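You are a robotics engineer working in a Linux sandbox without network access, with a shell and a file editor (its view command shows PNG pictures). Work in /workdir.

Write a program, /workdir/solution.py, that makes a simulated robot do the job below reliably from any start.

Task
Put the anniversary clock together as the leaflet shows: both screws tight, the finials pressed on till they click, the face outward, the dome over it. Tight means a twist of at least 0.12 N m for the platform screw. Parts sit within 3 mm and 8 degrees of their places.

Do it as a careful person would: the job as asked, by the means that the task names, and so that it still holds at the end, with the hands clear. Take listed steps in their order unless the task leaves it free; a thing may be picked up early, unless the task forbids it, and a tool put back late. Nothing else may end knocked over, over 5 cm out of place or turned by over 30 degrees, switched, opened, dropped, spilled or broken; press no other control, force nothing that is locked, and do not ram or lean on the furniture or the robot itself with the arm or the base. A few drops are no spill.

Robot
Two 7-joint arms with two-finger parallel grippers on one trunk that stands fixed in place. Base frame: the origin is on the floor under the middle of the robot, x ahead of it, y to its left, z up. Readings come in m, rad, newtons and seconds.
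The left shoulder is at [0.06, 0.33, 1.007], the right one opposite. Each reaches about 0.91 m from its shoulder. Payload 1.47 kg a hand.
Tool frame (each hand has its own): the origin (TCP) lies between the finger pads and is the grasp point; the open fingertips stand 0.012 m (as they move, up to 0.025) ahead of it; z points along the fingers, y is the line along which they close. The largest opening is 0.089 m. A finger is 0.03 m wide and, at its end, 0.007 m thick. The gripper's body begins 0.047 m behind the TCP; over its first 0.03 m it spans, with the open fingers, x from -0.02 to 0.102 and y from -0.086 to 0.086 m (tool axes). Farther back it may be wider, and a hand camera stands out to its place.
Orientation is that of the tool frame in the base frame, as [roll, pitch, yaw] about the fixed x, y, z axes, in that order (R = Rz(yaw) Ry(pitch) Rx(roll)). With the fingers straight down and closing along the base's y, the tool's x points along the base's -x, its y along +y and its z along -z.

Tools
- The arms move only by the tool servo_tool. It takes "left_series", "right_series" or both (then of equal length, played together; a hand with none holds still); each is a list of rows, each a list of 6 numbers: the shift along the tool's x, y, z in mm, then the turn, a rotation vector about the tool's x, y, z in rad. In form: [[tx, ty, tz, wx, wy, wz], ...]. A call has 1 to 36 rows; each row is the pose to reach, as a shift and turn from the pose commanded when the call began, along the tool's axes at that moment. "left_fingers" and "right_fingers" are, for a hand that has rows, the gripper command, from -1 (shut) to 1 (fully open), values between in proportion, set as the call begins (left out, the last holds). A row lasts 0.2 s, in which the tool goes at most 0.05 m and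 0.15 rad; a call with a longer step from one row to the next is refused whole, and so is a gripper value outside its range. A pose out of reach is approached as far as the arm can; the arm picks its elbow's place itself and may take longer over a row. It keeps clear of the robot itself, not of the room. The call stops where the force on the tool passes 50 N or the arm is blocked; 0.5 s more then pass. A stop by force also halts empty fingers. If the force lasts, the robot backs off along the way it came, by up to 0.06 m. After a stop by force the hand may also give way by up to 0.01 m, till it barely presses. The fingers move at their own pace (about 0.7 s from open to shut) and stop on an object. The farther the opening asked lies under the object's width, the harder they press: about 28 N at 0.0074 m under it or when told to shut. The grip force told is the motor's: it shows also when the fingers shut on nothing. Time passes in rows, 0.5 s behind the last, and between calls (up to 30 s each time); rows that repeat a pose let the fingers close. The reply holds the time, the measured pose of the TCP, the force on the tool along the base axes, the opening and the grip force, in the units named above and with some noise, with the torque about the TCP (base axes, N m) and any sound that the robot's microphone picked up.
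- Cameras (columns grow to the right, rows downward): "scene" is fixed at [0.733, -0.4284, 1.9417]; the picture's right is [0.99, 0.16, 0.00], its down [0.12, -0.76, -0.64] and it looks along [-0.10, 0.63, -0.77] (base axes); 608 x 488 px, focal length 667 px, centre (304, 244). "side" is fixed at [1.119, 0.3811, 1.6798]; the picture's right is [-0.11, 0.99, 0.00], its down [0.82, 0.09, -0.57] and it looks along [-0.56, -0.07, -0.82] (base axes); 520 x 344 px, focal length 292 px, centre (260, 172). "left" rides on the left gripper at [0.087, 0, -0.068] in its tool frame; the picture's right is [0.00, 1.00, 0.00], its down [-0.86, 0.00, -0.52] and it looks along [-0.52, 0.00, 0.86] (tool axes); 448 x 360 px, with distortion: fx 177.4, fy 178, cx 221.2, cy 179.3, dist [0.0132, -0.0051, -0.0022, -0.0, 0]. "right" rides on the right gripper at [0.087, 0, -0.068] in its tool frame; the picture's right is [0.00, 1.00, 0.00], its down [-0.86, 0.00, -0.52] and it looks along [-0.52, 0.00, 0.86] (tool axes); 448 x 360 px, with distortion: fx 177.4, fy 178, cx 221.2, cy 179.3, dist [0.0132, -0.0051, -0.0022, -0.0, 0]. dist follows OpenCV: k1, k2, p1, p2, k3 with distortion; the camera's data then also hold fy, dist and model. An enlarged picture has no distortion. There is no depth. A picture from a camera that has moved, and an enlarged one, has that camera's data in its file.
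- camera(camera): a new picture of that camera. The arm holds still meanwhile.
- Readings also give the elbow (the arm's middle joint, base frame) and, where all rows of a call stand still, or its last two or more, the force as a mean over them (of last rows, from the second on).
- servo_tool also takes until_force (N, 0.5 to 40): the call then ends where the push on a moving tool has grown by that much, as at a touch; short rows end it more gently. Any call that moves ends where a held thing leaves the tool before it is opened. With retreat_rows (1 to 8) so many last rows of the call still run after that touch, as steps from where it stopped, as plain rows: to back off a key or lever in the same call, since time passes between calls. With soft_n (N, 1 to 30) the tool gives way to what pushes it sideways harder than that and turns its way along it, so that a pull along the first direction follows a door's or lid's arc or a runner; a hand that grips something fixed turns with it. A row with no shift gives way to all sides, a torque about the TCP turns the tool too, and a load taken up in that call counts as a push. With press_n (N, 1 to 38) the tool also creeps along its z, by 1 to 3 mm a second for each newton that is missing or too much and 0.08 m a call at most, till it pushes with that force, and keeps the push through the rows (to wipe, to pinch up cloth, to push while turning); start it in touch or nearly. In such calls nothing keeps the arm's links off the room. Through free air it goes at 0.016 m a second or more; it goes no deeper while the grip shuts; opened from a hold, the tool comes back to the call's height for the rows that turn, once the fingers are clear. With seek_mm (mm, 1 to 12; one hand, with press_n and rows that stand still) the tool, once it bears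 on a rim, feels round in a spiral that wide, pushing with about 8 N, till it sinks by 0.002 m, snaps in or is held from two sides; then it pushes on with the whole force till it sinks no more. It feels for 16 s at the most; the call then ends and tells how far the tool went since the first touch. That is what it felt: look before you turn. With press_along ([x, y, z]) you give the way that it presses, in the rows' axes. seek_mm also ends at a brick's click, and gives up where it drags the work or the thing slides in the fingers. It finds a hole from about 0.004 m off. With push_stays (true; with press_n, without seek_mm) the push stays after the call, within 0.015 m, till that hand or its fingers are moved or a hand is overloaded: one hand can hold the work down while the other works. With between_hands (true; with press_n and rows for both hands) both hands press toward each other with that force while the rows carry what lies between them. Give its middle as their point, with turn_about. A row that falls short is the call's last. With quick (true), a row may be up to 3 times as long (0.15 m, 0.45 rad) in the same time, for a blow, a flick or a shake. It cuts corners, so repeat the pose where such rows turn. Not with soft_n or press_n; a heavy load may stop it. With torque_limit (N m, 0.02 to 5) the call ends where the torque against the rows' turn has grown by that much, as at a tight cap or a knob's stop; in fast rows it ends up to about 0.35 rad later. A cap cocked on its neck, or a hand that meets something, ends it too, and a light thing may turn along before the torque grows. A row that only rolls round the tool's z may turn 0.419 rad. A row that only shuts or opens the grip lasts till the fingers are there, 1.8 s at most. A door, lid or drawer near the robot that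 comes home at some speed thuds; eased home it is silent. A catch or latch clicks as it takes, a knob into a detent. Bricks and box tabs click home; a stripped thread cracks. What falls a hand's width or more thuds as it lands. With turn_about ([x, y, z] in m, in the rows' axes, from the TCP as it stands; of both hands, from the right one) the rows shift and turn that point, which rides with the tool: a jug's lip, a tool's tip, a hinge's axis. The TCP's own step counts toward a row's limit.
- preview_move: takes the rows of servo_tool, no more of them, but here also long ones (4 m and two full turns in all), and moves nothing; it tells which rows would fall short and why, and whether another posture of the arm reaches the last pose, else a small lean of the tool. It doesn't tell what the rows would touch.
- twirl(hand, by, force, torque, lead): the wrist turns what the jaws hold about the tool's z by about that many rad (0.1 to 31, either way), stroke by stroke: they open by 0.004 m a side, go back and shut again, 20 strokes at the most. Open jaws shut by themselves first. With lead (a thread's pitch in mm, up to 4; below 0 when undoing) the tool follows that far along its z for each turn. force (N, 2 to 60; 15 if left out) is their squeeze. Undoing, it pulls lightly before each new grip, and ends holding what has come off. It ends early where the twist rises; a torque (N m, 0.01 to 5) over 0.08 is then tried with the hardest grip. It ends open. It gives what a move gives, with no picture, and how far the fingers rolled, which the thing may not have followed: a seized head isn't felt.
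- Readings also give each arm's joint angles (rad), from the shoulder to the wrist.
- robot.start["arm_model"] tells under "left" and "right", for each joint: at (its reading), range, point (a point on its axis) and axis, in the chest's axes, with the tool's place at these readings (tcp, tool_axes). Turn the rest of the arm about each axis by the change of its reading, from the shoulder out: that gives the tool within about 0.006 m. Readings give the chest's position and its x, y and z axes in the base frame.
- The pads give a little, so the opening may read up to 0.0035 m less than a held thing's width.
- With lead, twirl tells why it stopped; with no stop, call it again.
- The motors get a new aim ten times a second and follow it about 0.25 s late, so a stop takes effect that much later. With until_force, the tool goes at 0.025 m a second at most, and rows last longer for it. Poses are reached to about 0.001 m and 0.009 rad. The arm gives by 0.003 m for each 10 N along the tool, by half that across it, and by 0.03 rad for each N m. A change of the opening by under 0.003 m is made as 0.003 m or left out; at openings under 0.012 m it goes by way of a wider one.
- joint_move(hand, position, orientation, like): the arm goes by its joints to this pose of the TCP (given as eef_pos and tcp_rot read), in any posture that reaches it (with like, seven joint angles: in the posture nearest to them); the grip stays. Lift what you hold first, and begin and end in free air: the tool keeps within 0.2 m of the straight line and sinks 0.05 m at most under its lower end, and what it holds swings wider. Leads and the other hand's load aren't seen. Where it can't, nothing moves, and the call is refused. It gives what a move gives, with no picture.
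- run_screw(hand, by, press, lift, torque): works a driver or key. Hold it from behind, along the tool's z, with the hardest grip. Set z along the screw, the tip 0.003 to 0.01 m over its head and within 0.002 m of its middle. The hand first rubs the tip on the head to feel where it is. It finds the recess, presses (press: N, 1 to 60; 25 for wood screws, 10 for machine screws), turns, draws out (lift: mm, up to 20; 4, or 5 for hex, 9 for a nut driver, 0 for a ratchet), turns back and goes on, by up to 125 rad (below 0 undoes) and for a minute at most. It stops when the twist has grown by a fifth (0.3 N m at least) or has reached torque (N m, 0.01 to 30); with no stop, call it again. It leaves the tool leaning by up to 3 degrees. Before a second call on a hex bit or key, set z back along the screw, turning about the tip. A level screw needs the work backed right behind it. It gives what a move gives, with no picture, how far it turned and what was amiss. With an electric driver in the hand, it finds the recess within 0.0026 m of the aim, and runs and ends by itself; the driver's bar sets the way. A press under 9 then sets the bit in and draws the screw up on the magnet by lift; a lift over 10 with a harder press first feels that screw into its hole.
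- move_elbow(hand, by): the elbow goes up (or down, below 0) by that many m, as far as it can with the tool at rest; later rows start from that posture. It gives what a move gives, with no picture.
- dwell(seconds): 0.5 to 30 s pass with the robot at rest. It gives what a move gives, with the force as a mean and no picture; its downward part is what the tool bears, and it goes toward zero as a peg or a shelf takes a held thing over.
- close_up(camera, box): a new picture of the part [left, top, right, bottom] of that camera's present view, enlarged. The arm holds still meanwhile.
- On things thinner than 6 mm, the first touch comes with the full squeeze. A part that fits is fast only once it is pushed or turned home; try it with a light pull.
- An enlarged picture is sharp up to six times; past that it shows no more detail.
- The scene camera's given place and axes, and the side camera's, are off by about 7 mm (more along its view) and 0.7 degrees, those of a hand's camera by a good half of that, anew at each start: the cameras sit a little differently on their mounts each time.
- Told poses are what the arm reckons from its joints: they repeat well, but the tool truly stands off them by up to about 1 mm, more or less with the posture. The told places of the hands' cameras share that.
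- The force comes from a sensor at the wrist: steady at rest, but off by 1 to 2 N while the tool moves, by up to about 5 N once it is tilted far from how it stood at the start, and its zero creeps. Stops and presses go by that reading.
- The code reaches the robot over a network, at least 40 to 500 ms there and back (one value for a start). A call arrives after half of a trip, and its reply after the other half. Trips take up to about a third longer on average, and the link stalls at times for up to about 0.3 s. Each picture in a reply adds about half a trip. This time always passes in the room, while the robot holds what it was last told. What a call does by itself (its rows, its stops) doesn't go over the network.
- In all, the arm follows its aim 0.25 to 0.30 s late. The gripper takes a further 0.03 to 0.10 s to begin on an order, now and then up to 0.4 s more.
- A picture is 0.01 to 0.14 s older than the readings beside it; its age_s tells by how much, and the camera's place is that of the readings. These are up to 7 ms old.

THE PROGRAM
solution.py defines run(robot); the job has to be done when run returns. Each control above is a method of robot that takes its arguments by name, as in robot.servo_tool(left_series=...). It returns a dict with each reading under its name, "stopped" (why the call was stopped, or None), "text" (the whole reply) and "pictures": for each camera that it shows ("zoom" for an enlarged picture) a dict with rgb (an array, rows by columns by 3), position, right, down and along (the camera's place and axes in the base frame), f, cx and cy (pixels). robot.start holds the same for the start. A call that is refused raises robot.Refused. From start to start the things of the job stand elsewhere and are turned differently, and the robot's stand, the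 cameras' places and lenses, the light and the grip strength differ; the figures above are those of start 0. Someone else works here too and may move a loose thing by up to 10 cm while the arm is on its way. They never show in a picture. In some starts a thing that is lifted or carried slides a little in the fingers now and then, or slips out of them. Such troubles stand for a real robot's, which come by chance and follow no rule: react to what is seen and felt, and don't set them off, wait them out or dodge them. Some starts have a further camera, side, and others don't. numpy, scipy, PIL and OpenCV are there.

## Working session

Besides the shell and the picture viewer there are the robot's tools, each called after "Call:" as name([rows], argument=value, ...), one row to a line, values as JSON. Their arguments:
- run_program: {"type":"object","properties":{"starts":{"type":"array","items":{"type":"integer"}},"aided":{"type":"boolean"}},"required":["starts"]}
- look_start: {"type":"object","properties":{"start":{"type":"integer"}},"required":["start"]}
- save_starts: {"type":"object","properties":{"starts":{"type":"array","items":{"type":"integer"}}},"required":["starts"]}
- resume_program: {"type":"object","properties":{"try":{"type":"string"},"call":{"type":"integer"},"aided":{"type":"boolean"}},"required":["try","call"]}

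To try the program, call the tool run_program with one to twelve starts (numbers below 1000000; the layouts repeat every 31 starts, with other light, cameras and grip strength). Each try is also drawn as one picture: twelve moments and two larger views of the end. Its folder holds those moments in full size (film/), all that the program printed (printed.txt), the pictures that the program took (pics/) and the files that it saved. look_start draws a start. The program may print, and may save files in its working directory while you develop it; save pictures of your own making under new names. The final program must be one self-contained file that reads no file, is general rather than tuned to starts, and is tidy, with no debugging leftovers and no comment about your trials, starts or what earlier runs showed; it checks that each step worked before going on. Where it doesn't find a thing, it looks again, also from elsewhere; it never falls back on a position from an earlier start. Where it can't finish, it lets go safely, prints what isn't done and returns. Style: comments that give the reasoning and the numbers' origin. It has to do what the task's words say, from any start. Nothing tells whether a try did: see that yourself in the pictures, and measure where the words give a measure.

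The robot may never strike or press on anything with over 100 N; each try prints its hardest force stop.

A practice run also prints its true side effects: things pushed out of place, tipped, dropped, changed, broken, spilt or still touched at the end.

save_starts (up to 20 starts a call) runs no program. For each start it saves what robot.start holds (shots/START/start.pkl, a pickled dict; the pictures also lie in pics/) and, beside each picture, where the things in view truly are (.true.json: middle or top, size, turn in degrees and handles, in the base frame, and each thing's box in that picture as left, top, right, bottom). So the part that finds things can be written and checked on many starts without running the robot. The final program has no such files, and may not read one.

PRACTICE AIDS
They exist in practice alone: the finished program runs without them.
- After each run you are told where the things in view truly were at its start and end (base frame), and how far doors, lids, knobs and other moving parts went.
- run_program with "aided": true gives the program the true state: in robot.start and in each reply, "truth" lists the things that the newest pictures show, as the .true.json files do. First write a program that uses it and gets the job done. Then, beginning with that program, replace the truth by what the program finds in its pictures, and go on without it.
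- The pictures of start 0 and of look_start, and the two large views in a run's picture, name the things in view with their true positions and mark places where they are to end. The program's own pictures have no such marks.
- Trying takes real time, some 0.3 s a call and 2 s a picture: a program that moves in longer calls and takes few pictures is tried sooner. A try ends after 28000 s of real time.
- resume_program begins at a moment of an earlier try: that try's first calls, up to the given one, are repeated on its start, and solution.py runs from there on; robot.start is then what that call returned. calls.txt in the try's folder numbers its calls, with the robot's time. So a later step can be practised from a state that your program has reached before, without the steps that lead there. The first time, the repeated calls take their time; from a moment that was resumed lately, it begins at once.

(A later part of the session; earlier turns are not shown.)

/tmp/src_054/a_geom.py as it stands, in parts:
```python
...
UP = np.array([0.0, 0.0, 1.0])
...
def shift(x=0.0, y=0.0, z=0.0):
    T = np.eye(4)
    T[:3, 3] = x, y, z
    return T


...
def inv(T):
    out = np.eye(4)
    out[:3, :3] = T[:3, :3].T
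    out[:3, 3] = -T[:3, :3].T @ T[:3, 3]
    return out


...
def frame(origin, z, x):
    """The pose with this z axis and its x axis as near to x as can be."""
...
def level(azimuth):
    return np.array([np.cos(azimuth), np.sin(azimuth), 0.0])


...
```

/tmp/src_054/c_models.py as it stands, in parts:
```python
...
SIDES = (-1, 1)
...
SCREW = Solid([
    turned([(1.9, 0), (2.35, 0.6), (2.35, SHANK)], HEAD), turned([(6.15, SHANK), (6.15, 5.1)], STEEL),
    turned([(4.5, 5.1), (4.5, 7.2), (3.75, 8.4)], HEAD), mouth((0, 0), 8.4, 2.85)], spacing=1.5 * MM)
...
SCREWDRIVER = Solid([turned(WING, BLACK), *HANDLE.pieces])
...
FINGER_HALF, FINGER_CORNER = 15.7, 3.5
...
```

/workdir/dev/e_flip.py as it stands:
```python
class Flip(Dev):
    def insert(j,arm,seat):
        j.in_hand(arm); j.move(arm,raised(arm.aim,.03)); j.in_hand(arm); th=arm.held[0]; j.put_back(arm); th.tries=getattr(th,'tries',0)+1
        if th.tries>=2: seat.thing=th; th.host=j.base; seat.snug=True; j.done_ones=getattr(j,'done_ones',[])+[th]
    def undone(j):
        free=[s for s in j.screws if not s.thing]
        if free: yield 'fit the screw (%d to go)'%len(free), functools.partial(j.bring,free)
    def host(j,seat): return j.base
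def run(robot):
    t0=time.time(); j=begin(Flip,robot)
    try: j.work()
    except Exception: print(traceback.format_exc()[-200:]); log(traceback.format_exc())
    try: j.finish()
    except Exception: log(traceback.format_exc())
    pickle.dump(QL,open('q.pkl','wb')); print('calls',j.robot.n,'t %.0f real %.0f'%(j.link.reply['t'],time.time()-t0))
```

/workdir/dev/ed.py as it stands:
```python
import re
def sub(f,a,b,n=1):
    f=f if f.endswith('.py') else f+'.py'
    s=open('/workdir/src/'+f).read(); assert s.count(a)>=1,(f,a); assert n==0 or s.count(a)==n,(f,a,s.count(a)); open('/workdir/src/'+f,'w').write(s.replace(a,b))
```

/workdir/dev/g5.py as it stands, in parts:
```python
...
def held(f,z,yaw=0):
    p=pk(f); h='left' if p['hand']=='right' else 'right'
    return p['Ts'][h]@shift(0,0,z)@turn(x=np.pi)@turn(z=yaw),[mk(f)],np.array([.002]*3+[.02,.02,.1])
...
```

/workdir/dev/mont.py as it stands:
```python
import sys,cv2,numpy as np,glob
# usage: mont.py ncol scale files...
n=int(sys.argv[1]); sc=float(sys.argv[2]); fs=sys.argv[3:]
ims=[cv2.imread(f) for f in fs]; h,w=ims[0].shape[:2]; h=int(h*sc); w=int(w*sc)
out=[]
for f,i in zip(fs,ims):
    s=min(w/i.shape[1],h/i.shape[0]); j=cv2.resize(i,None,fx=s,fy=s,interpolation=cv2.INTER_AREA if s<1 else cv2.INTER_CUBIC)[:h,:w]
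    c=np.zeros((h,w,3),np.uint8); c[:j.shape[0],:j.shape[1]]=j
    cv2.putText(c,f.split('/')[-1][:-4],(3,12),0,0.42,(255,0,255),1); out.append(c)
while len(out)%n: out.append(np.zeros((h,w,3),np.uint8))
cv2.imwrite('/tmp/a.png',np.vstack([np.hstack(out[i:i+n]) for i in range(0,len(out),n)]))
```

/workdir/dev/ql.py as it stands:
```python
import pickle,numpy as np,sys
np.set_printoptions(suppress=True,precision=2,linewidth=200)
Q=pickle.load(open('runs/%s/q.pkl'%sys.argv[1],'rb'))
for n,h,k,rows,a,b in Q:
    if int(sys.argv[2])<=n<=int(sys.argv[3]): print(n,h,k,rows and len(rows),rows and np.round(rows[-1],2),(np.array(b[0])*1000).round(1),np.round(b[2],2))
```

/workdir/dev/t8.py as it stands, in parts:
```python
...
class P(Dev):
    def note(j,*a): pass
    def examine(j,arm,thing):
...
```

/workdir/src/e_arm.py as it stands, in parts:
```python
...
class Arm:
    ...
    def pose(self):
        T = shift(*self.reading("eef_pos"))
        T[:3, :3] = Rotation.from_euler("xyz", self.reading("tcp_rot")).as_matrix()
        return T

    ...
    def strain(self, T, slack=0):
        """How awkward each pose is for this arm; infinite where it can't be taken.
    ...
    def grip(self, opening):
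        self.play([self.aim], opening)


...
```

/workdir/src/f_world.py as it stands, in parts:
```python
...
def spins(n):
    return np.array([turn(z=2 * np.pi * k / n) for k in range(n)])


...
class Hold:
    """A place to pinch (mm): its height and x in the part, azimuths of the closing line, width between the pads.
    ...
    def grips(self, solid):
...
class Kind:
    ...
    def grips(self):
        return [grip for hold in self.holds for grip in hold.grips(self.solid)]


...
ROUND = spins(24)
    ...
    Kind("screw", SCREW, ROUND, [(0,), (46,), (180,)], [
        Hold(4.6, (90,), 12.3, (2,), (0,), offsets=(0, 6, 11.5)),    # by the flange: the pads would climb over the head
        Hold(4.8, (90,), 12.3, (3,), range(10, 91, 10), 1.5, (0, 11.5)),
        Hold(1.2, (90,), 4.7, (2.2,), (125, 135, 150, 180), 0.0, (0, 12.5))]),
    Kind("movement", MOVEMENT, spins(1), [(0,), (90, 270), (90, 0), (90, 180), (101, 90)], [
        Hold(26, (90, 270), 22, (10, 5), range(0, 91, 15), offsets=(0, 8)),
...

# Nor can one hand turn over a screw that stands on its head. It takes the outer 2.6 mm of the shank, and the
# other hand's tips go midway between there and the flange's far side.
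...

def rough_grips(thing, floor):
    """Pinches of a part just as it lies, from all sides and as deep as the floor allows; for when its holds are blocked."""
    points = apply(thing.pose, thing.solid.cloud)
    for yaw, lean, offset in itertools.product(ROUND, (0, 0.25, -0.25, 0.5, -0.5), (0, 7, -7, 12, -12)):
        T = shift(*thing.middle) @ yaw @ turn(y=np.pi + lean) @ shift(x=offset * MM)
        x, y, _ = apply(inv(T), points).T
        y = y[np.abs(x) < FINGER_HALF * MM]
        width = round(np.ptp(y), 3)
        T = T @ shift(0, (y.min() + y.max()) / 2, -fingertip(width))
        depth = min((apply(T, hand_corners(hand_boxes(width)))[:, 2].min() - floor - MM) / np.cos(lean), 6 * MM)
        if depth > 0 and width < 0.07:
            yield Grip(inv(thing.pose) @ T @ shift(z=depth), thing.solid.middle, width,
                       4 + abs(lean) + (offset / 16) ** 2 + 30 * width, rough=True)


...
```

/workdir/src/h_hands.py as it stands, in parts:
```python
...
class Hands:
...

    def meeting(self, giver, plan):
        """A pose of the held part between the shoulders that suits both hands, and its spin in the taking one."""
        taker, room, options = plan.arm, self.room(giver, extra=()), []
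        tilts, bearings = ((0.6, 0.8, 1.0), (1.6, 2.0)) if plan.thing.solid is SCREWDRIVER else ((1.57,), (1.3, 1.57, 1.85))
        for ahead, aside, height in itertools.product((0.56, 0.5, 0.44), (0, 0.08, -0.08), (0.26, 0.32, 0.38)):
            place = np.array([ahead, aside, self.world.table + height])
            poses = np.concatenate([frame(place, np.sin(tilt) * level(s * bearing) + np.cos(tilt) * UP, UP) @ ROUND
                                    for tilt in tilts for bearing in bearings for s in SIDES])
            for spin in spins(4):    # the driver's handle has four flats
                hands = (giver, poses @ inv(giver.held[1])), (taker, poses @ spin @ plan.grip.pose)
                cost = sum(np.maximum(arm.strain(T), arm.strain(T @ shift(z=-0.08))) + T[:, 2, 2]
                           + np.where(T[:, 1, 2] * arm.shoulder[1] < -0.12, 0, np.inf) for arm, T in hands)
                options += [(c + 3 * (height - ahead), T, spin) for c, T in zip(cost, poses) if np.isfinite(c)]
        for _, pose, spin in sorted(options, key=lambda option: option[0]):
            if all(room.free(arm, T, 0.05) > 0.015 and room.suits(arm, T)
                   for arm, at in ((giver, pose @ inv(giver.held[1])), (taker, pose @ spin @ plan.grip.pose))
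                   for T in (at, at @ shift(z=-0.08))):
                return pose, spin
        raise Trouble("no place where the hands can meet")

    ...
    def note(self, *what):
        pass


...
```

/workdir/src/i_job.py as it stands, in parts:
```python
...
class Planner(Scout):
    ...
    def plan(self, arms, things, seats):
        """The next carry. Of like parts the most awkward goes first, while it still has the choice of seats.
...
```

Call:
run_program(starts=[2,3,0,17])

```text
start 2: the program ran to its end; ended at 504 s after 560 calls; force stops 0; side effects: ck screw1 on the floor; picture: runs/055_start2/film.png
truly, at the start (base frame, m): clock base middle [0.605, 0.125, 0.788], turned -167.0 degrees; pendulum middle [0.798, 0.242, 0.771], turned 49.0 degrees; pendulum weight middle [0.608, 0.402, 0.756], turned 30.0 degrees; pendulum weight middle [0.548, 0.302, 0.756], turned 14.0 degrees; pendulum weight middle [0.671, 0.522, 0.756], turned -28.0 degrees; pendulum weight middle [0.56, 0.435, 0.756], turned -85.0 degrees; pillar middle [0.681, 0.485, 0.781], turned -104.0 degrees; pillar middle [0.667, 0.427, 0.781], turned -104.0 degrees; platform middle [0.768, 0.385, 0.764], turned -160.0 degrees; clock movement middle [0.646, -0.249, 0.769], turned -172.0 degrees; clock face middle [0.744, 0.3, 0.776], turned -104.0 degrees; clear dome middle [0.786, -0.238, 0.845], turned -4.0 degrees; platform screw middle [0.689, -0.109, 0.752], turned 61.0 degrees; platform screw middle [0.579, -0.091, 0.744], turned 170.0 degrees; finial middle [0.664, -0.326, 0.754], turned 1.0 degrees; finial middle [0.596, -0.222, 0.754], turned 2.0 degrees
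truly, at the end (base frame, m): clock base middle [0.605, 0.125, 0.788], turned -167.0 degrees; pendulum middle [0.798, 0.242, 0.771], turned 49.0 degrees; pendulum weight middle [0.608, 0.402, 0.756], turned 30.0 degrees; pendulum weight middle [0.548, 0.302, 0.756], turned 14.0 degrees; pendulum weight middle [0.671, 0.522, 0.756], turned -28.0 degrees; pendulum weight middle [0.56, 0.435, 0.756], turned -85.0 degrees; pillar middle [0.681, 0.485, 0.781], turned -104.0 degrees; pillar middle [0.667, 0.427, 0.781], turned -104.0 degrees; platform middle [0.768, 0.385, 0.764], turned -160.0 degrees; clock movement middle [0.646, -0.249, 0.769], turned -172.0 degrees; clock face middle [0.744, 0.3, 0.776], turned -104.0 degrees; clear dome middle [0.786, -0.238, 0.845], turned -4.0 degrees; platform screw middle [0.69, -0.11, 0.752], turned 62.0 degrees; platform screw middle [0.213, 0.127, 0.004], turned -62.0 degrees; finial middle [0.664, -0.325, 0.754], turned 79.0 degrees; finial middle [0.597, -0.221, 0.754], turned 82.0 degrees
While trying to fit the screw (2 to go): the screw slipped out of the right hand.
While trying to fit the screw (1 to go): the part is nowhere to be seen.
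While trying to fit the screw (1 to go): the screw is not where it was.
Not done: fit the screw (1 to go).
calls 560 t 504 real 1010

start 3: the program ran to its end; ended at 604 s after 498 calls; force stops 0; side effects: none; picture: runs/055_start3/film.png
truly, at the start (base frame, m): clock base middle [0.602, 0.036, 0.788], turned 95.0 degrees; pendulum middle [0.716, 0.316, 0.778], turned -89.0 degrees; pendulum weight middle [0.628, 0.452, 0.756], turned 88.0 degrees; pendulum weight middle [0.536, 0.377, 0.748], turned -177.0 degrees; pendulum weight middle [0.643, 0.51, 0.756], turned 87.0 degrees; pendulum weight middle [0.621, 0.344, 0.756], turned 115.0 degrees; pillar middle [0.66, 0.48, 0.781], turned -90.0 degrees; pillar middle [0.66, 0.42, 0.781], turned -90.0 degrees; platform middle [0.762, 0.474, 0.764], turned 139.0 degrees; clock movement middle [0.731, -0.342, 0.769], turned -12.0 degrees; clock face middle [0.765, 0.315, 0.776], turned -90.0 degrees; clear dome middle [0.766, -0.178, 0.845], turned 151.0 degrees; platform screw middle [0.576, -0.088, 0.752], turned -141.0 degrees; platform screw middle [0.58, -0.312, 0.752], turned 108.0 degrees; finial middle [0.757, -0.297, 0.754], turned 97.0 degrees; finial middle [0.644, -0.245, 0.754], turned -58.0 degrees
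truly, at the end (base frame, m): clock base middle [0.602, 0.036, 0.788], turned 95.0 degrees; pendulum middle [0.716, 0.316, 0.778], turned -89.0 degrees; pendulum weight middle [0.628, 0.452, 0.756], turned 88.0 degrees; pendulum weight middle [0.536, 0.377, 0.748], turned -177.0 degrees; pendulum weight middle [0.643, 0.51, 0.756], turned 87.0 degrees; pendulum weight middle [0.621, 0.344, 0.756], turned 115.0 degrees; pillar middle [0.66, 0.48, 0.781], turned -90.0 degrees; pillar middle [0.66, 0.42, 0.781], turned -90.0 degrees; platform middle [0.762, 0.474, 0.764], turned 139.0 degrees; clock movement middle [0.731, -0.342, 0.769], turned -12.0 degrees; clock face middle [0.765, 0.315, 0.776], turned -90.0 degrees; clear dome middle [0.766, -0.178, 0.845], turned 151.0 degrees; platform screw middle [0.576, -0.088, 0.752], turned -140.0 degrees; platform screw middle [0.555, -0.06, 0.744], turned 130.0 degrees; finial middle [0.757, -0.297, 0.754], turned 97.0 degrees; finial middle [0.644, -0.245, 0.754], turned -58.0 degrees
While trying to fit the screw (1 to go): the screw is no longer where it was.
While trying to fit the screw (1 to go): no hand can take the screw as it lay.
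While trying to fit the screw (1 to go): the fingers closed to 8.8 mm on the screw.
Not done: fit the screw (1 to go).
calls 498 t 604 real 671

start 0: the program ran to its end; ended at 286 s after 362 calls; force stops 0; side effects: none; picture: runs/055_start0/film.png
truly, at the start (base frame, m): clock base middle [0.452, 0.395, 0.788], turned -159.0 degrees; pendulum middle [0.405, 0.609, 0.779], turned -142.0 degrees; pendulum weight middle [0.136, 0.75, 0.748], turned -90.0 degrees; pendulum weight middle [0.159, 0.628, 0.756], turned 125.0 degrees; pendulum weight middle [0.317, 0.529, 0.756], turned 62.0 degrees; pendulum weight middle [0.244, 0.596, 0.756], turned 95.0 degrees; pillar middle [0.205, 0.719, 0.781], turned -42.0 degrees; pillar middle [0.25, 0.679, 0.781], turned -42.0 degrees; platform middle [0.398, 0.774, 0.752], turned -13.0 degrees; clock movement middle [0.753, 0.24, 0.769], turned 140.0 degrees; clock face middle [0.398, 0.688, 0.776], turned -42.0 degrees; clear dome middle [0.877, 0.322, 0.843], turned 105.0 degrees; platform screw middle [0.802, 0.119, 0.744], turned 11.0 degrees; finial middle [0.759, 0.169, 0.754], turned -30.0 degrees; finial middle [0.714, 0.206, 0.754], turned 15.0 degrees; pendulum board middle [0.286, 0.674, 0.751], turned -42.0 degrees
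truly, at the end (base frame, m): clock base middle [0.452, 0.395, 0.788], turned -159.0 degrees; pendulum middle [0.405, 0.609, 0.779], turned -142.0 degrees; pendulum weight middle [0.136, 0.75, 0.748], turned -90.0 degrees; pendulum weight middle [0.159, 0.628, 0.756], turned 125.0 degrees; pendulum weight middle [0.317, 0.529, 0.756], turned 62.0 degrees; pendulum weight middle [0.244, 0.596, 0.756], turned 95.0 degrees; pillar middle [0.205, 0.719, 0.781], turned -42.0 degrees; pillar middle [0.25, 0.679, 0.781], turned -42.0 degrees; platform middle [0.398, 0.774, 0.752], turned -13.0 degrees; clock movement middle [0.753, 0.24, 0.769], turned 140.0 degrees; clock face middle [0.398, 0.688, 0.776], turned -42.0 degrees; clear dome middle [0.877, 0.322, 0.843], turned 105.0 degrees; platform screw middle [0.811, 0.118, 0.744], turned 2.0 degrees; finial middle [0.759, 0.169, 0.754], turned -30.0 degrees; finial middle [0.714, 0.206, 0.754], turned 15.0 degrees
While trying to fit the screw (2 to go): the fingers closed to 0.0 mm on the screw.
While trying to fit the screw (2 to go): the fingers closed to 0.0 mm on the screw.
While trying to fit the screw (2 to go): the fingers closed to 0.0 mm on the screw.
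Not done: fit the screw (2 to go).
calls 362 t 286 real 394

start 17: the program ran to its end; ended at 450 s after 473 calls; force stops 0; side effects: none; picture: runs/055_start17/film.png
truly, at the start (base frame, m): clock base middle [0.649, 0.085, 0.788], turned -135.0 degrees; pendulum middle [0.761, 0.234, 0.771], turned -44.0 degrees; pendulum weight middle [0.551, 0.492, 0.756], turned -77.0 degrees; pendulum weight middle [0.71, 0.56, 0.748], turned 5.0 degrees; pendulum weight middle [0.654, 0.374, 0.756], turned 155.0 degrees; pendulum weight middle [0.62, 0.285, 0.756], turned 127.0 degrees; pillar middle [0.653, 0.49, 0.781], turned -88.0 degrees; pillar middle [0.655, 0.43, 0.781], turned -88.0 degrees; platform middle [0.826, 0.388, 0.75], turned 98.0 degrees; clock movement middle [0.87, -0.294, 0.761], turned 125.0 degrees; clock face middle [0.764, 0.328, 0.776], turned -88.0 degrees; clear dome middle [0.749, -0.155, 0.845], turned -125.0 degrees; platform screw middle [0.544, -0.099, 0.744], turned 67.0 degrees; platform screw middle [0.578, -0.365, 0.744], turned -77.0 degrees; finial middle [0.684, -0.323, 0.754], turned 71.0 degrees; finial middle [0.763, -0.289, 0.754], turned 152.0 degrees
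truly, at the end (base frame, m): 
While trying to fit the screw (1 to go): the screw is not where it was.
While trying to fit the screw (1 to go): the fingers closed to 0.0 mm on the screw.
While trying to fit the screw (1 to go): the fingers closed to 0.0 mm on the screw.
Not done: fit the screw (1 to go).
calls 473 t 450 real 519
```

```bash
cd /workdir; for s in 2 3 0 17; do echo == $s; grep -v "jm \|^      \|base turn\|step fit" runs/055_start$s/log.txt | cut -c1-150 | head -34; done; sed -n 30,50p /tmp/top.txt
```

```text
== 2
#108 t=48 survey table 0.7401 
#124 t=93 plan screw left 0.3117 left 9.3778 staged [   7.62    3.57   24.57 1962.91 1590.81 -816.21]
#132 t=102 examine screw [578.6 -91.  743.9] tilt 180.0 0.7851
#132 t=102 plan screw left 0.3117 left 3.8982 staged [11.5  0.  22.2  0.   0.   0. ]
#136 t=106 last look screw [578.6 -91.  743.8] tilt 180.0 0.864 0.925
#139 t=111 grip screw 0.0047 0.0035 [ 0.65 -0.05 -0.37  1.62  5.04  3.6 ]
#150 t=124 offer screw [559.8  -4.6 999.5] tilt 89.9 0.8792 [-0.2  -0.01  0.12  1.85  2.89  0.  ]
#153 t=128 grip screw 0.0123 0.012 [ 0.26 -0.09  0.01  3.59 -2.04  0.  ]
TROUBLE the screw slipped out of the right hand ['work', 'bring', 'set_down', 'travel', 'cross_over', 'swing_to', 'use']
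   #159 servo_tool heard thud, thud stopped None
#236 t=172 survey table 0.7399 
#316 t=242 survey table 0.7399 
#339 t=295 on seat screw [565.2 115.5 833.6] tilt 29.9 0.1941 [   2.97   -0.55   -1.06 -105.24 -511.21   -3.  ]
#349 t=304 on seat screw [646.3 134.2 831.7] tilt 11.9 0.2907 [   1.07   -0.41   -3.35  -45.78 -202.13    0.21]
#349 t=304 plan screw left 0.3117 right 4.9135 staged [ -15.18    0.     25.01    0.   2268.93    0.  ]
#359 t=317 examine screw [ 688.3 -109.7  752.8] tilt 0.0 0.8785
#359 t=317 plan screw left 0.3117 right 0.4318 direct [    0.       0.      27.53    -0.   -3141.59    -0.  ]
#362 t=321 last look screw [ 688.3 -109.7  752.8] tilt 0.0 0.8849 0.8729
#365 t=325 grip screw 0.0123 0.0107 [ 0.6  -0.39 -1.3  -3.58  0.03 -4.  ]
#368 t=327 in hand screw [ 688.7 -109.7  792.2] tilt 0.1 0.5596 [ 0.11 -0.22  0.38 -0.22 -0.16 -0.  ]
#374 t=328 in hand screw [ 688.4 -109.3  822.2] tilt 0.2 0.578 [ 0.1  -0.21  0.38 -0.31  0.03 -0.  ]
#378 t=331 in hand screw [ 688.7 -109.8  769.1] tilt 0.1 0.6055 [ 0.09 -0.23  0.4  -0.26  0.25 -0.  ]
#380 t=335 set down True [ 0.37 -0.14 -0.62]
#392 t=349 on seat screw [565.7 114.7 837.1] tilt 26.8 0.2114 [   2.78   -2.14    2.31 -276.81 -376.62    0.49]
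#402 t=356 on seat screw [645.8 134.4 831.3] tilt 7.0 0.3636 [  0.02  -0.28  -3.87 -98.33 -73.04  -0.11]
#402 t=356 plan screw left 0.3117 right 0.4391 direct [    0.       0.      27.53    -0.   -3141.59    -0.  ]
#413 t=368 examine screw [ 689.  -110.1  752.9] tilt 0.0 0.8645
#413 t=368 plan screw left 0.3117 right 0.4306 direct [    0.       0.      27.53    -0.   -3141.59    -0.  ]
#418 t=373 last look screw [ 689.  -110.1  752.9] tilt 0.0 0.8625 0.8583
#421 t=378 grip screw 0.0123 0.0107 [ 0.87  0.03 -1.29 -0.41  3.02  1.75]
#423 t=380 in hand screw [ 687.8 -110.4  791.8] tilt 0.1 0.5872 [ 0.08 -0.2   0.26 -0.2  -0.36 -0.  ]
#426 t=381 in hand screw [ 688.3 -110.3  821.8] tilt 0.0 0.5963 [ 0.07 -0.19  0.27 -0.28 -0.04 -0.  ]
#429 t=384 in hand screw [ 688.9 -110.6  767. ] tilt 0.4 0.6055 [ 0.06 -0.21  0.29 -0.26  0.08 -0.  ]
#431 t=388 set down True [-0.1   0.69 -0.34]
== 3
#102 t=68 survey table 0.7398 
#117 t=102 plan screw right 0.2949 right 5.6597 staged [ -15.18    0.     25.01    0.   2268.93    0.  ]
#126 t=116 examine screw [575.7 -87.9 753. ] tilt 0.0 0.786
#126 t=116 plan screw right 0.2949 right 0.4828 direct [    0.       0.      27.53    -0.   -3141.59    -0.  ]
#131 t=124 last look screw [575.8 -88.  752.9] tilt 0.0 0.8431 0.9099
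#134 t=129 grip screw 0.0123 0.0125 [ 0.18 -0.21 -0.02 -4.58  5.04 -0.19]
#136 t=131 in hand screw [575.8 -87.9 793.2] tilt 0.3 0.9469 [-0.05  0.07 -0.1   0.08  0.73  0.  ]
#139 t=132 in hand screw [575.6 -87.6 823.3] tilt 0.2 0.9554 [-0.05  0.07 -0.1   0.1   0.62  0.  ]
#143 t=136 in hand screw [576.2 -87.5 767.5] tilt 0.3 0.9554 [-0.04  0.07 -0.09  0.1   0.62  0.  ]
#145 t=141 set down True [ 0.19 -0.03 -0.11]
#147 t=144 plan screw right 0.2949 right 0.5237 direct [    0.       0.      27.53    -0.   -3141.59    -0.  ]
#154 t=153 examine screw [576.4 -87.8 752.7] tilt 0.0 0.793
#154 t=153 plan screw right 0.2949 right 0.5476 direct [    6.       0.      27.53    -0.   -3141.59    -0.  ]
#157 t=158 last look screw [576.4 -87.9 752.8] tilt 0.0 0.8 0.9217
#160 t=164 grip screw 0.0123 0.0125 [-0.29  0.1  -0.4   3.62 -2.    2.15]
#163 t=165 in hand screw [576.5 -87.8 792.7] tilt 0.2 0.9328 [-0.03  0.02 -0.04 -0.    0.41  0.  ]
#165 t=167 in hand screw [576.9 -87.4 823.1] tilt 0.2 0.5755 [-0.01 -0.16  0.03 -0.11  0.61  0.  ]
#168 t=171 in hand screw [575.6 -87.6 765.6] tilt 0.3 0.5472 [ 0.17 -0.22  0.59 -0.28  0.12  0.  ]
#170 t=175 set down True [-0.43 -0.17  0.8 ]
#172 t=179 plan screw left 0.3084 None inf staged None
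#179 t=188 examine screw [ 578.9 -316.5  751.3] tilt 55.7 0.4967
#183 t=192 examine screw [ 580.3 -314.3  752.9] tilt 55.4 0.4126
#183 t=192 plan screw left 0.3084 right 12.197 staged [   15.45    -0.4     23.32 -2715.09    52.64  1419.33]
#183 t=192 plan screw left 0.3084 right 12.197 staged [   15.45    -0.4     23.32 -2715.09    52.64  1419.33]
#183 t=192 without dome 0 12.197 12.197
#183 t=192 plan screw left 0.3084 right 12.197 staged [   15.45    -0.4     23.32 -2715.09    52.64  1419.33]
#183 t=192 without finial 0 12.197 12.197
#183 t=192 plan screw left 0.3084 right 12.197 staged [   15.45    -0.4     23.32 -2715.09    52.64  1419.33]
#183 t=192 without screwdriver 0 12.197 12.197
#183 t=192 plan screw left 0.3084 right 12.197 staged [   15.45    -0.4     23.32 -2715.09    52.64  1419.33]
#183 t=192 without dome 3 12.197 12.197
#183 t=192 plan screw left 0.3084 right 12.197 staged [   15.45    -0.4     23.32 -2715.09    52.64  1419.33]
#183 t=192 without finial 3 12.197 12.197
#183 t=192 plan screw left 0.3084 right 12.197 staged [   15.45    -0.4     23.32 -2715.09    52.64  1419.33]
== 0
#104 t=42 survey table 0.7397 
#116 t=69 plan screw left 0.293 left 6.7588 staged [  -11.5      0.      27.53    -0.   -3141.59    -0.  ]
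#124 t=81 examine screw [801.6 119.  744.4] tilt 180.0 0.7225
#124 t=81 plan screw left 0.293 left 5.2705 staged [ -10.9     0.     22.76    0.   -523.6     0.  ]
#130 t=86 last look screw [801.6 119.  744.3] tilt 180.0 0.8571 0.9474
#133 t=91 grip screw 0.0047 0.0 [ 0.1  -0.17 -0.41 -0.64  3.42 -1.53]
TROUBLE the fingers closed to 0.0 mm on the screw ['work', 'bring', 'take', 'pick', 'grasp']
#220 t=119 survey table 0.7400 
#232 t=147 plan screw left 0.293 left 8.0729 staged [ -16.01    0.     23.57    0.   1919.86    0.  ]
#240 t=159 examine screw [805.6 119.5 744.3] tilt 180.0 0.6771
#240 t=159 plan screw left 0.293 left 5.5228 staged [ -10.9     0.     23.16    0.   -523.6     0.  ]
#244 t=164 last look screw [805.6 119.5 744.2] tilt 180.0 0.8306 0.9737
#247 t=169 grip screw 0.0047 0.0 [ 0.4   0.09 -0.46  0.35 -1.59 -1.53]
TROUBLE the fingers closed to 0.0 mm on the screw ['work', 'bring', 'take', 'pick', 'grasp']
#328 t=209 survey table 0.7400 
#340 t=251 plan screw left 0.293 left 7.87 staged [ -16.01    0.     23.57    0.   1919.86    0.  ]
#348 t=262 examine screw [808.2 118.3 744.2] tilt 180.0 0.7313
#348 t=262 plan screw left 0.293 left 5.7434 staged [ 10.9    0.    22.76   0.   523.6    0.  ]
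#352 t=270 last look screw [808.2 118.4 744.3] tilt 180.0 0.7969 0.6778
#355 t=274 grip screw 0.0047 0.0 [-0.61  0.23 -0.87  3.66  0.55 -3.27]
TROUBLE the fingers closed to 0.0 mm on the screw ['work', 'bring', 'take', 'pick', 'grasp']
== 17
#89 t=50 survey table 0.7396 
#103 t=80 plan screw left 0.2943 right 10.6356 staged [  11.61    3.67   24.69 1615.38 1834.85 -693.02]
#113 t=96 examine screw [ 577.8 -364.1  744.3] tilt 45.5 0.6173
#117 t=101 examine screw [ 577.9 -364.1  744.2] tilt 46.2 0.6774
#117 t=101 plan screw left 0.2943 right 10.164 staged [  11.56    3.63   24.16 1680.12 1757.21 -637.38]
#117 t=101 plan screw left 0.2943 right 10.164 staged [  11.56    3.63   24.16 1680.12 1757.21 -637.38]
#117 t=101 without dome 0 10.164 10.164
#117 t=101 plan screw left 0.2943 right 10.3583 staged [  11.56    3.63   24.16 1680.12 1757.21 -637.38]
#117 t=101 without finial 0 10.164 10.3583
#117 t=101 plan screw left 0.2943 right 10.164 staged [  11.56    3.63   24.16 1680.12 1757.21 -637.38]
#117 t=101 without screwdriver 0 10.164 10.164
#117 t=101 plan screw left 0.2943 right 10.164 staged [  11.56    3.63   24.16 1680.12 1757.21 -637.38]
#117 t=101 without dome 3 10.164 10.164
#117 t=101 plan screw left 0.2943 right 10.3583 staged [  11.56    3.63   24.16 1680.12 1757.21 -637.38]
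#117 t=101 without finial 3 10.164 10.3583
#117 t=101 plan screw left 0.2943 right 10.164 staged [  11.56    3.63   24.16 1680.12 1757.21 -637.38]
#117 t=101 without screwdriver 3 10.164 10.164
#121 t=116 last look screw [ 578.1 -364.3  744.6] tilt 46.6 0.6067 0.7364
#124 t=122 grip screw 0.01 0.01 [ 0.08  0.52 -0.3  -0.22  1.06 -1.29]
#130 t=133 set down True [-0.13  0.22 -0.41]
#132 t=136 plan screw left 0.2943 right 1.9764 direct [  -11.5      0.      27.53    -0.   -3141.59    -0.  ]
#141 t=145 examine screw [574.3 -36.3 744.2] tilt 46.0 0.8045
#141 t=145 plan screw left 0.2943 right 4.8182 staged [ -15.18    0.     25.01    0.   2268.93    0.  ]
#141 t=145 plan screw left 0.2943 right 4.8182 staged [ -15.18    0.     25.01    0.   2268.93    0.  ]
#145 t=151 last look screw [574.4 -36.3 744.2] tilt 45.8 0.6122 0.9113
#148 t=156 grip screw 0.0123 0.0124 [-0.12 -0.51  0.07  4.58  1.05  3.62]
#154 t=163 in hand screw [573.9 -36.  758.1] tilt 0.1 0.8955 [-0.16 -0.03 -0.46 -0.14  0.58 -0.17]
#156 t=167 set down True [0.17 0.21 0.91]
#158 t=170 plan screw left 0.2943 left 0.3036 direct [    0.       0.      27.53    -0.   -3141.59    -0.  ]
#170 t=184 examine screw [574.3 -35.1 744. ] tilt 0.0 0.8517
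#170 t=184 plan screw left 0.2943 left 0.3018 direct [    0.       0.      27.53    -0.   -3141.59    -0.  ]
#174 t=191 last look screw [574.3 -35.1 743.9] tilt 0.0 0.8679 0.9074
#177 t=196 grip screw 0.0123 0.0124 [ 0.56  0.21 -0.15 -0.39  2.02  1.4 ]
#180 t=198 in hand screw [573.9 -34.9 783.7] tilt 0.1 0.8257 [ 0.09  0.02  0.3   0.04 -0.52  0.  ]
%Cpu(s):  7.0 us,  2.3 sy,  0.0 ni, 86.0 id,  0.0 wa,  0.0 hi,  0.0 si,  4.7 st 
    1 root      10 -10   71704  18444   9996 S   4.9   0.5   2:19.86 process_a+
 7095 agent     20   0   19544  15880   8780 S   4.9   0.4   0:00.40 python3.13
 7101 agent     20   0  655564 275048  52308 S   4.9   6.7   0:01.84 python3.13
 7107 agent     20   0   19372  15792   8820 S   4.9   0.4   0:00.38 python3.13
 7113 agent     20   0   19392  15816   8816 S   4.9   0.4   0:00.44 python3.13
10:46:07
%Cpu(s): 97.6 us,  2.4 sy,  0.0 ni,  0.0 id,  0.0 wa,  0.0 hi,  0.0 si,  0.0 st 
 7118 agent     20   0  798584 421704  55364 R  97.2  10.3   0:05.17 python3.13
 7101 agent     20   0  740940 364532  55760 R  48.6   8.9   0:10.66 python3.13
 7122 agent     20   0  740940 364832  56016 R  48.6   8.9   0:08.88 python3.13
  984 root      20   0   19960  13148   4436 S   4.9   0.3   3:47.54 python3.13
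 5386 root      20   0       0      0      0 I   4.9   0.0   0:34.28 kdamond.0
10:46:27
%Cpu(s): 97.6 us,  2.4 sy,  0.0 ni,  0.0 id,  0.0 wa,  0.0 hi,  0.0 si,  0.0 st 
 7112 agent     20   0  740284 363936  55896 R  99.2   8.9   0:12.97 python3.13
 7118 agent     20   0  738436 362276  55944 R  99.2   8.9   0:18.57 python3.13
 7095 agent     20   0   19544  15884   8780 S   5.0   0.4   0:00.53 python3.13
    1 root      10 -10   70724  17476   9996 S   0.0   0.4   2:20.20 process_a+
    2 root      20   0       0      0      0 S   0.0   0.0   0:00.01 kthreadd
10:46:47
```

```bash
cd /workdir; export OMP_NUM_THREADS=1 OPENBLAS_NUM_THREADS=1; python dev/ql.py 055_start2 360 366 | cut -c1-170; python dev/ql.py 055_start2 151 160 | cut -c1-170; grep -v "jm \|^      \|base turn\|step fit\|without\|plan screw" runs/055_start3/log.txt | cut -c1-150 | sed -n '21,60p'; echo; grep -v "jm \|^      \|base turn\|step fit\|without" runs/055_start17/log.txt | cut -c1-150 | sed -n '36,70p'
```

```text
360 right joint_move None None [ 687.5 -109.4  815.6] [ 0.33  0.84  0.02  1.25 -0.01  1.06  0.09]
361 right servo_tool 2 [ 0.68  0.54 17.48 -0.   -0.   -0.  ] [ 689.3 -110.3  798.6] [ 0.33  0.87  0.01  1.25 -0.02  1.02  0.09]
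363 right servo_tool 3 [-0.42 -0.41 10.27  0.   -0.   -0.  ] [ 688.3 -110.   788.4] [ 0.33  0.88  0.01  1.26 -0.02  1.    0.09]
364 right servo_tool 8 [ 0.02 -0.12 12.12  0.   -0.   -0.  ] [ 688.5 -109.6  776.4] [ 0.33  0.9   0.01  1.25 -0.02  0.99  0.09]
365 right servo_tool 1 [0. 0. 0. 0. 0. 0.] [ 688.8 -109.2  777.4] [ 0.33  0.9   0.01  1.26 -0.02  0.99  0.09]
366 right servo_tool 5 [ -0.02   0.   -40.     0.     0.     0.  ] [ 689.2 -109.8  816.9] [ 0.33  0.84  0.02  1.24 -0.01  1.06  0.09]
151 right servo_tool 2 [ 0.21  0.04 -0.01  0.    0.   -0.  ] [559.4 -37.  999.5] [-0.2   0.42  0.34  2.    1.57  1.39 -0.84]
152 right servo_tool 6 [ 0.17  0.    8.11 -0.    0.   -0.  ] [560.2 -28.6 998.8] [-0.18  0.43  0.35  1.99  1.57  1.38 -0.84]
153 right servo_tool 1 [0. 0. 0. 0. 0. 0.] [560.1 -28.7 999.6] [-0.18  0.43  0.35  1.99  1.58  1.38 -0.84]
154 left servo_tool 1 [0. 0. 0. 0. 0. 0.] [548.8  22.2 999.5] [-0.07  0.38  0.24  2.04  1.63  1.4  -0.85]
155 left servo_tool 7 [  0.   0. -80.   0.   0.   0.] [548.6 102.9 999.8] [-0.19  0.36  0.16  2.06  1.51  1.55 -0.85]
156 left joint_move None None [ 441.7  448.2 1207.3] [-0.27 -0.16 -0.03  1.52  0.    1.78  0.  ]
157 left servo_tool 1 [0. 0. 0. 0. 0. 0.] [ 442.   448.1 1207.1] [-0.27 -0.16 -0.03  1.51 -0.    1.78  0.  ]
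158 right joint_move None None [559.8 -28.7 998.7] [-0.18  0.43  0.35  1.99  1.57  1.37 -0.84]
159 right servo_tool 3 [  0.   -48.17  -0.11   0.     0.     0.  ] [ 559.6  -28.9 1047.5] [-0.2   0.33  0.36  1.99  1.58  1.39 -0.74]
160 right joint_move None None [ 457.9 -369.8 1207. ] [-0.11 -0.16  0.01  1.51  0.    1.79 -0.  ]
#283 t=317 examine screw [ 579.4 -313.2  751.8] tilt 52.8 0.6748
#283 t=317 sweep 2.6952
#286 t=338 swept None [ 0.6  -0.54  0.03]
TROUBLE no hand can take the screw as it lay ['work', 'bring', 'take']
#364 t=388 survey table 0.7399 
#386 t=433 examine screw [ 590.  -312.7  752.8] tilt 46.9 0.733
#390 t=443 last look screw [ 590.1 -312.8  752.8] tilt 45.8 0.7738 0.8839
#393 t=449 grip screw 0.0123 0.012 [ 0.16 -0.17  0.09  0.27  3.91  0.55]
#400 t=456 in hand screw [556.2 -60.8 757.7] tilt 0.2 0.6535 [-0.05  0.02  0.12 -0.01  0.01 -0.01]
#402 t=462 set down True [ 0.15 -0.11  0.21]
#417 t=481 examine screw [557.2 -61.8 743.8] tilt 45.3 0.7757
#427 t=498 examine screwdriver [ 589.9 -159.2  760.6] tilt 82.4 0.8068
#431 t=504 last look screwdriver [ 589.9 -159.2  760.7] tilt 82.5 0.8102 0.8101
#434 t=510 grip screwdriver 0.0346 0.0356 [-0.34 -0.17 -0.09 -2.12  0.88  2.76]
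#439 t=517 blade bit [785.9 118.  764.4] tilt 84.5 0.9739 [ 0.13 -0.47  1.68]
#441 t=522 set down True [-0.05  0.23  0.51]
#453 t=537 examine screw [556.9 -62.5 744.3] tilt 44.6 0.7684
#457 t=545 last look screw [556.8 -62.6 744.3] tilt 44.9 0.6632 0.4
#460 t=550 grip screw 0.0123 0.0125 [ 0.35  0.29 -0.16 -2.19 -1.32  0.12]
#462 t=552 in hand screw [557.2 -63.1 784.1] tilt 44.9 0.9245 [-0.14  0.08 -0.4   0.05  1.15 -0.  ]
#464 t=554 in hand screw [557.3 -62.9 813.9] tilt 44.9 0.9151 [-0.14  0.08 -0.41  0.11  1.01 -0.  ]
#468 t=557 in hand screw [557.1 -63.2 758.2] tilt 44.6 0.8962 [-0.14  0.08 -0.39  0.08  1.21 -0.  ]
#470 t=561 set down True [-0.19 -0.01  0.11]
#483 t=578 examine screw [556.3 -62.3 744.1] tilt 46.7 0.7632
#488 t=586 last look screw [556.2 -62.3 744.1] tilt 47.1 0.6596 0.4105
#491 t=592 grip screw 0.0123 0.0088 [ 0.82  0.45 -1.34  0.89  5.49 -0.26]
TROUBLE the fingers closed to 8.8 mm on the screw ['work', 'bring', 'take', 'pick', 'grasp']

#208 t=229 grip screw 0.0123 0.0124 [ 0.18  0.14 -0.66 -1.6   0.02 -3.6 ]
#211 t=231 in hand screw [574.3 -34.3 782.8] tilt 0.1 0.8108 [ 0.11  0.07  0.35  0.14 -0.54  0.  ]
#214 t=232 in hand screw [574.3 -34.9 813.1] tilt 0.1 0.8182 [ 0.12  0.08  0.35  0.16 -0.63  0.  ]
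#218 t=234 in hand screw [574.  -34.7 756.7] tilt 0.1 0.8182 [ 0.11  0.08  0.41  0.18 -0.02  0.  ]
#220 t=239 set down True [-0.1  -0.38 -0.09]
#222 t=241 plan screw left 0.3041 None inf staged None
#232 t=254 examine screw [546.2 -98.1 742.8] tilt 35.5 0.403
#235 t=258 examine screw [544.2 -98.7 742.6] tilt 45.3 0.3643
TROUBLE the screw is not where it was ['work', 'bring', 'take', 'examine']
#317 t=296 survey table 0.7396 
#331 t=322 plan screw left 0.3041 left 11.1554 staged [   15.03     0.13    24.83  2879.36    56.88 -1218.75]
#340 t=332 examine screw [543.  -98.6 744. ] tilt 180.0 0.7189
#340 t=332 plan screw left 0.3041 left 4.4767 staged [11.5  0.  22.2  0.   0.   0. ]
#344 t=336 last look screw [543.  -98.6 744. ] tilt 180.0 0.8698 0.9375
#347 t=341 grip screw 0.0047 0.0 [ 0.14 -0.   -0.18 -6.61 -3.04  0.99]
TROUBLE the fingers closed to 0.0 mm on the screw ['work', 'bring', 'take', 'pick', 'grasp']
#435 t=388 survey table 0.7396 
#449 t=416 plan screw left 0.3041 left 10.1154 staged [  13.59    2.94   24.56 2263.62 1263.22 -954.84]
#460 t=428 examine screw [ 542.7 -125.7  743.8] tilt 180.0 0.7797
#460 t=428 plan screw left 0.3041 left 4.3111 staged [11.5  0.  22.2  0.   0.   0. ]
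#463 t=433 last look screw [ 542.7 -125.9  743.9] tilt 180.0 0.8832 0.9697
#466 t=438 grip screw 0.0047 0.0 [ 0.11 -0.17  0.32  1.55 -3.03 -7.  ]
TROUBLE the fingers closed to 0.0 mm on the screw ['work', 'bring', 'take', 'pick', 'grasp']
```

```bash
cd /workdir; python dev/mont.py 3 0.8 runs/055_start2/n0150_offer_screw?.jpg runs/055_start2/n0136_lastlook_screw0.jpg runs/055_start0/n0130_lastlook_screw0.jpg runs/055_start2/n0368_inhand_screw0.jpg runs/055_start3/n0136_inhand_screw0.jpg
```

```text
(no output)
```

View /tmp/a.png

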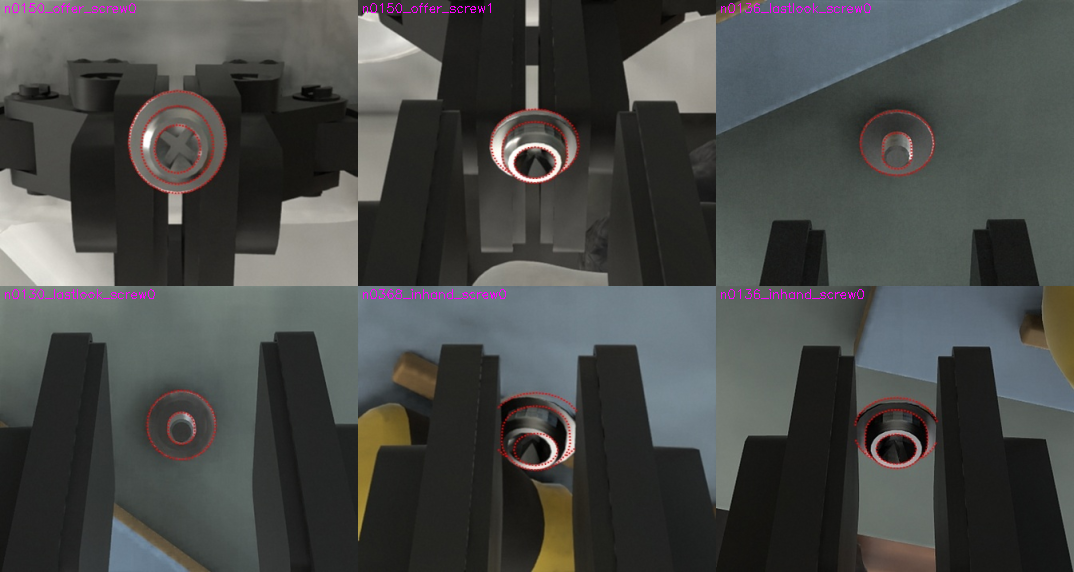

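```bash
cd /workdir; export OMP_NUM_THREADS=1 OPENBLAS_NUM_THREADS=1; cat > /tmp/p6.py <<'EOF'
exec(open('/workdir/dev/ed.py').read())
sub('f_world','''        Hold(4.6, (90,), 12.3, (2,), (0,), offsets=(0, 6, 11.5)),    # by the flange: the pads would climb over the head
        Hold(4.8, (90,), 12.3, (3,), range(10, 91, 10), 1.5, (0, 11.5)),
        Hold(1.2, (90,), 4.7, (2.2,), (125, 135, 150, 180), 0.0, (0, 12.5))]),
''','''        # By the flange, for the pads would climb over the head. They end 1.4 mm short of the fingertips.
        Hold(4.7, (90,), 12.3, (3.1,), (0,), offsets=(0, 6, 11.5)),
        Hold(4.7, (90,), 12.3, (3.5,), range(10, 91, 10), 1.5, (0, 11.5)),
        Hold(4.7, (90,), 12.3, (2.8,), (135, 150, 180), 1.5, (0, 11.5))]),
''')
s=open('/workdir/src/f_world.py').read(); a=s.index("# Nor can one hand"); b=s.index("\n\ndef rough_grips")
s=s[:a]+'''# Nor can one hand turn over a screw that stands on its head. It takes the shank with the fingers' round corners,
# 0.8 mm short of the flange; that leaves room for the other hand's fingers, if they close crosswise to these.
BY_SHANK = list(Hold(0.1, (90,), 4.7, (FINGER_CORNER,), (125, 135, 145), offsets=(FINGER_HALF - FINGER_CORNER,)).grips(SCREW))
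BY_FLANGE = list(Hold(4.7, (90,), 12.3, (2.8,), (0,), offsets=(0, 11)).grips(SCREW))
'''+s[b:]
open('/workdir/src/f_world.py','w').write(s)
s=open('/workdir/src/h_hands.py').read(); a=s.index("    def meeting"); b=s.index("        for _, pose, spin in sorted(options")
s=s[:a]+'''    def meeting(self, giver, plan):
        """A pose of the held part that suits both hands, and its spin in the taking one.

        It lies low and well inside the table's edge, so that the part would not get far if it fell.
        """
        taker, room, options = plan.arm, self.room(giver, extra=()), []
        driver, rim = plan.thing.solid is SCREWDRIVER, ConvexHull(self.world.top).equations
        turns = np.concatenate([frame([0, 0, 0], np.sin(tilt) * level(s * bearing) + np.cos(tilt) * UP, UP) @ ROUND
                                for tilt in ((0.6, 0.8, 1.0) if driver else (0.8, 1.0, 1.2, 1.4))
                                for bearing in (1.6, 2.0, 2.4) for s in SIDES])
        for *place, height in itertools.product((0.44, 0.5, 0.56, 0.62, 0.68), (-0.08, 0, 0.08, 0.16, 0.24), (0.14, 0.2, 0.26, 0.34)):
            poses, inside = shift(*place, self.world.table + height) @ turns, -(rim[:, :2] @ place + rim[:, 2]).max()
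            for spin in spins(4) if driver else spins(4)[1::2]:    # the driver's handle has four flats
                hands = (giver, poses @ inv(giver.held[1])), (taker, poses @ spin @ plan.grip.pose)
                cost = sum(np.maximum(arm.strain(T), arm.strain(T @ shift(z=-0.08))) + T[:, 2, 2]
                           + np.where(T[:, 1, 2] * arm.shoulder[1] < -0.1, 0, np.inf) for arm, T in hands)
                options += [(cost[k] + 4 * height + 8 * max(0.18 - inside, 0), poses[k], spin)
                            for k in np.argsort(cost)[:12:3] if np.isfinite(cost[k])]
'''+s[b:]
open('/workdir/src/h_hands.py','w').write(s)
sub('h_hands','''                return pose, spin
''','''                self.note("meeting", pose[:3, 3] * 1000, pose[:3, 2], _)
                return pose, spin
''')
EOF
python /tmp/p6.py; sed -i 's/    def note(j,\*a): pass/    def note(j,*a):\n        if a[0]=="meeting": print(" meet",a[1].round(),a[2].round(1),"%.1f"%a[3],end="")/' dev/t8.py; python dev/mont.py 3 0.8 runs/055_start17/n0235_examine_screw?.jpg runs/055_start3/n0183_examine_screw?.jpg;  UPTO=10 python dev/t8.py 0 2 & UPTO=10 python dev/t8.py 8 9; wait
```

```text
0: platfo l5.9(t8>0 h0 [394. 879.]) meet [680. 240. 880.] [-0.4  0.8  0.4] 0.3 FLIP screw l5.0(t180>0 h0 [622. 405.]) scre l3.0 drv l3.0  39s
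8: platfo l6.7(t0>0 h0 [663. 421.]) meet [680. 160. 879.] [-0.4  0.9  0.2] -0.1 FLIP screw l4.7(t180>0 h0 [635. 359.]) dome r3.1(t0>0 h0 [783.  -8.]) meet [680.   0. 879.] [-0.   0.7  0.7] -0.8 drv l3.2 meet [680.   0. 879.] [-0.   0.7  0.7] -0.8  53s
2: meet [680. 160. 880.] [-0.  -0.9  0.4] -0.2 FLIP screw r4.6(t180>0 h0 [573. -18.]) meet [680.   0. 880.] [-0.   0.7  0.7] -0.8 drv l2.9 meet [680.   0. 880.] [-0.   0.7  0.7] -0.8  48s
9: weight l6.1(t89>90 h0 [588. -32.]) weig r3.3 platfo l8.7(t0>0 h0 [655. 461.]) meet [680. 160. 940.] [-0.4  0.8  0.4] 0.3 FLIP screw l4.7(t180>0 h0 [677. 209.]) meet [680.   0. 880.] [-0.   0.7  0.7] -0.8 drv l3.6 meet [680.   0. 880.] [-0.   0.7  0.7] -0.8  68s
```

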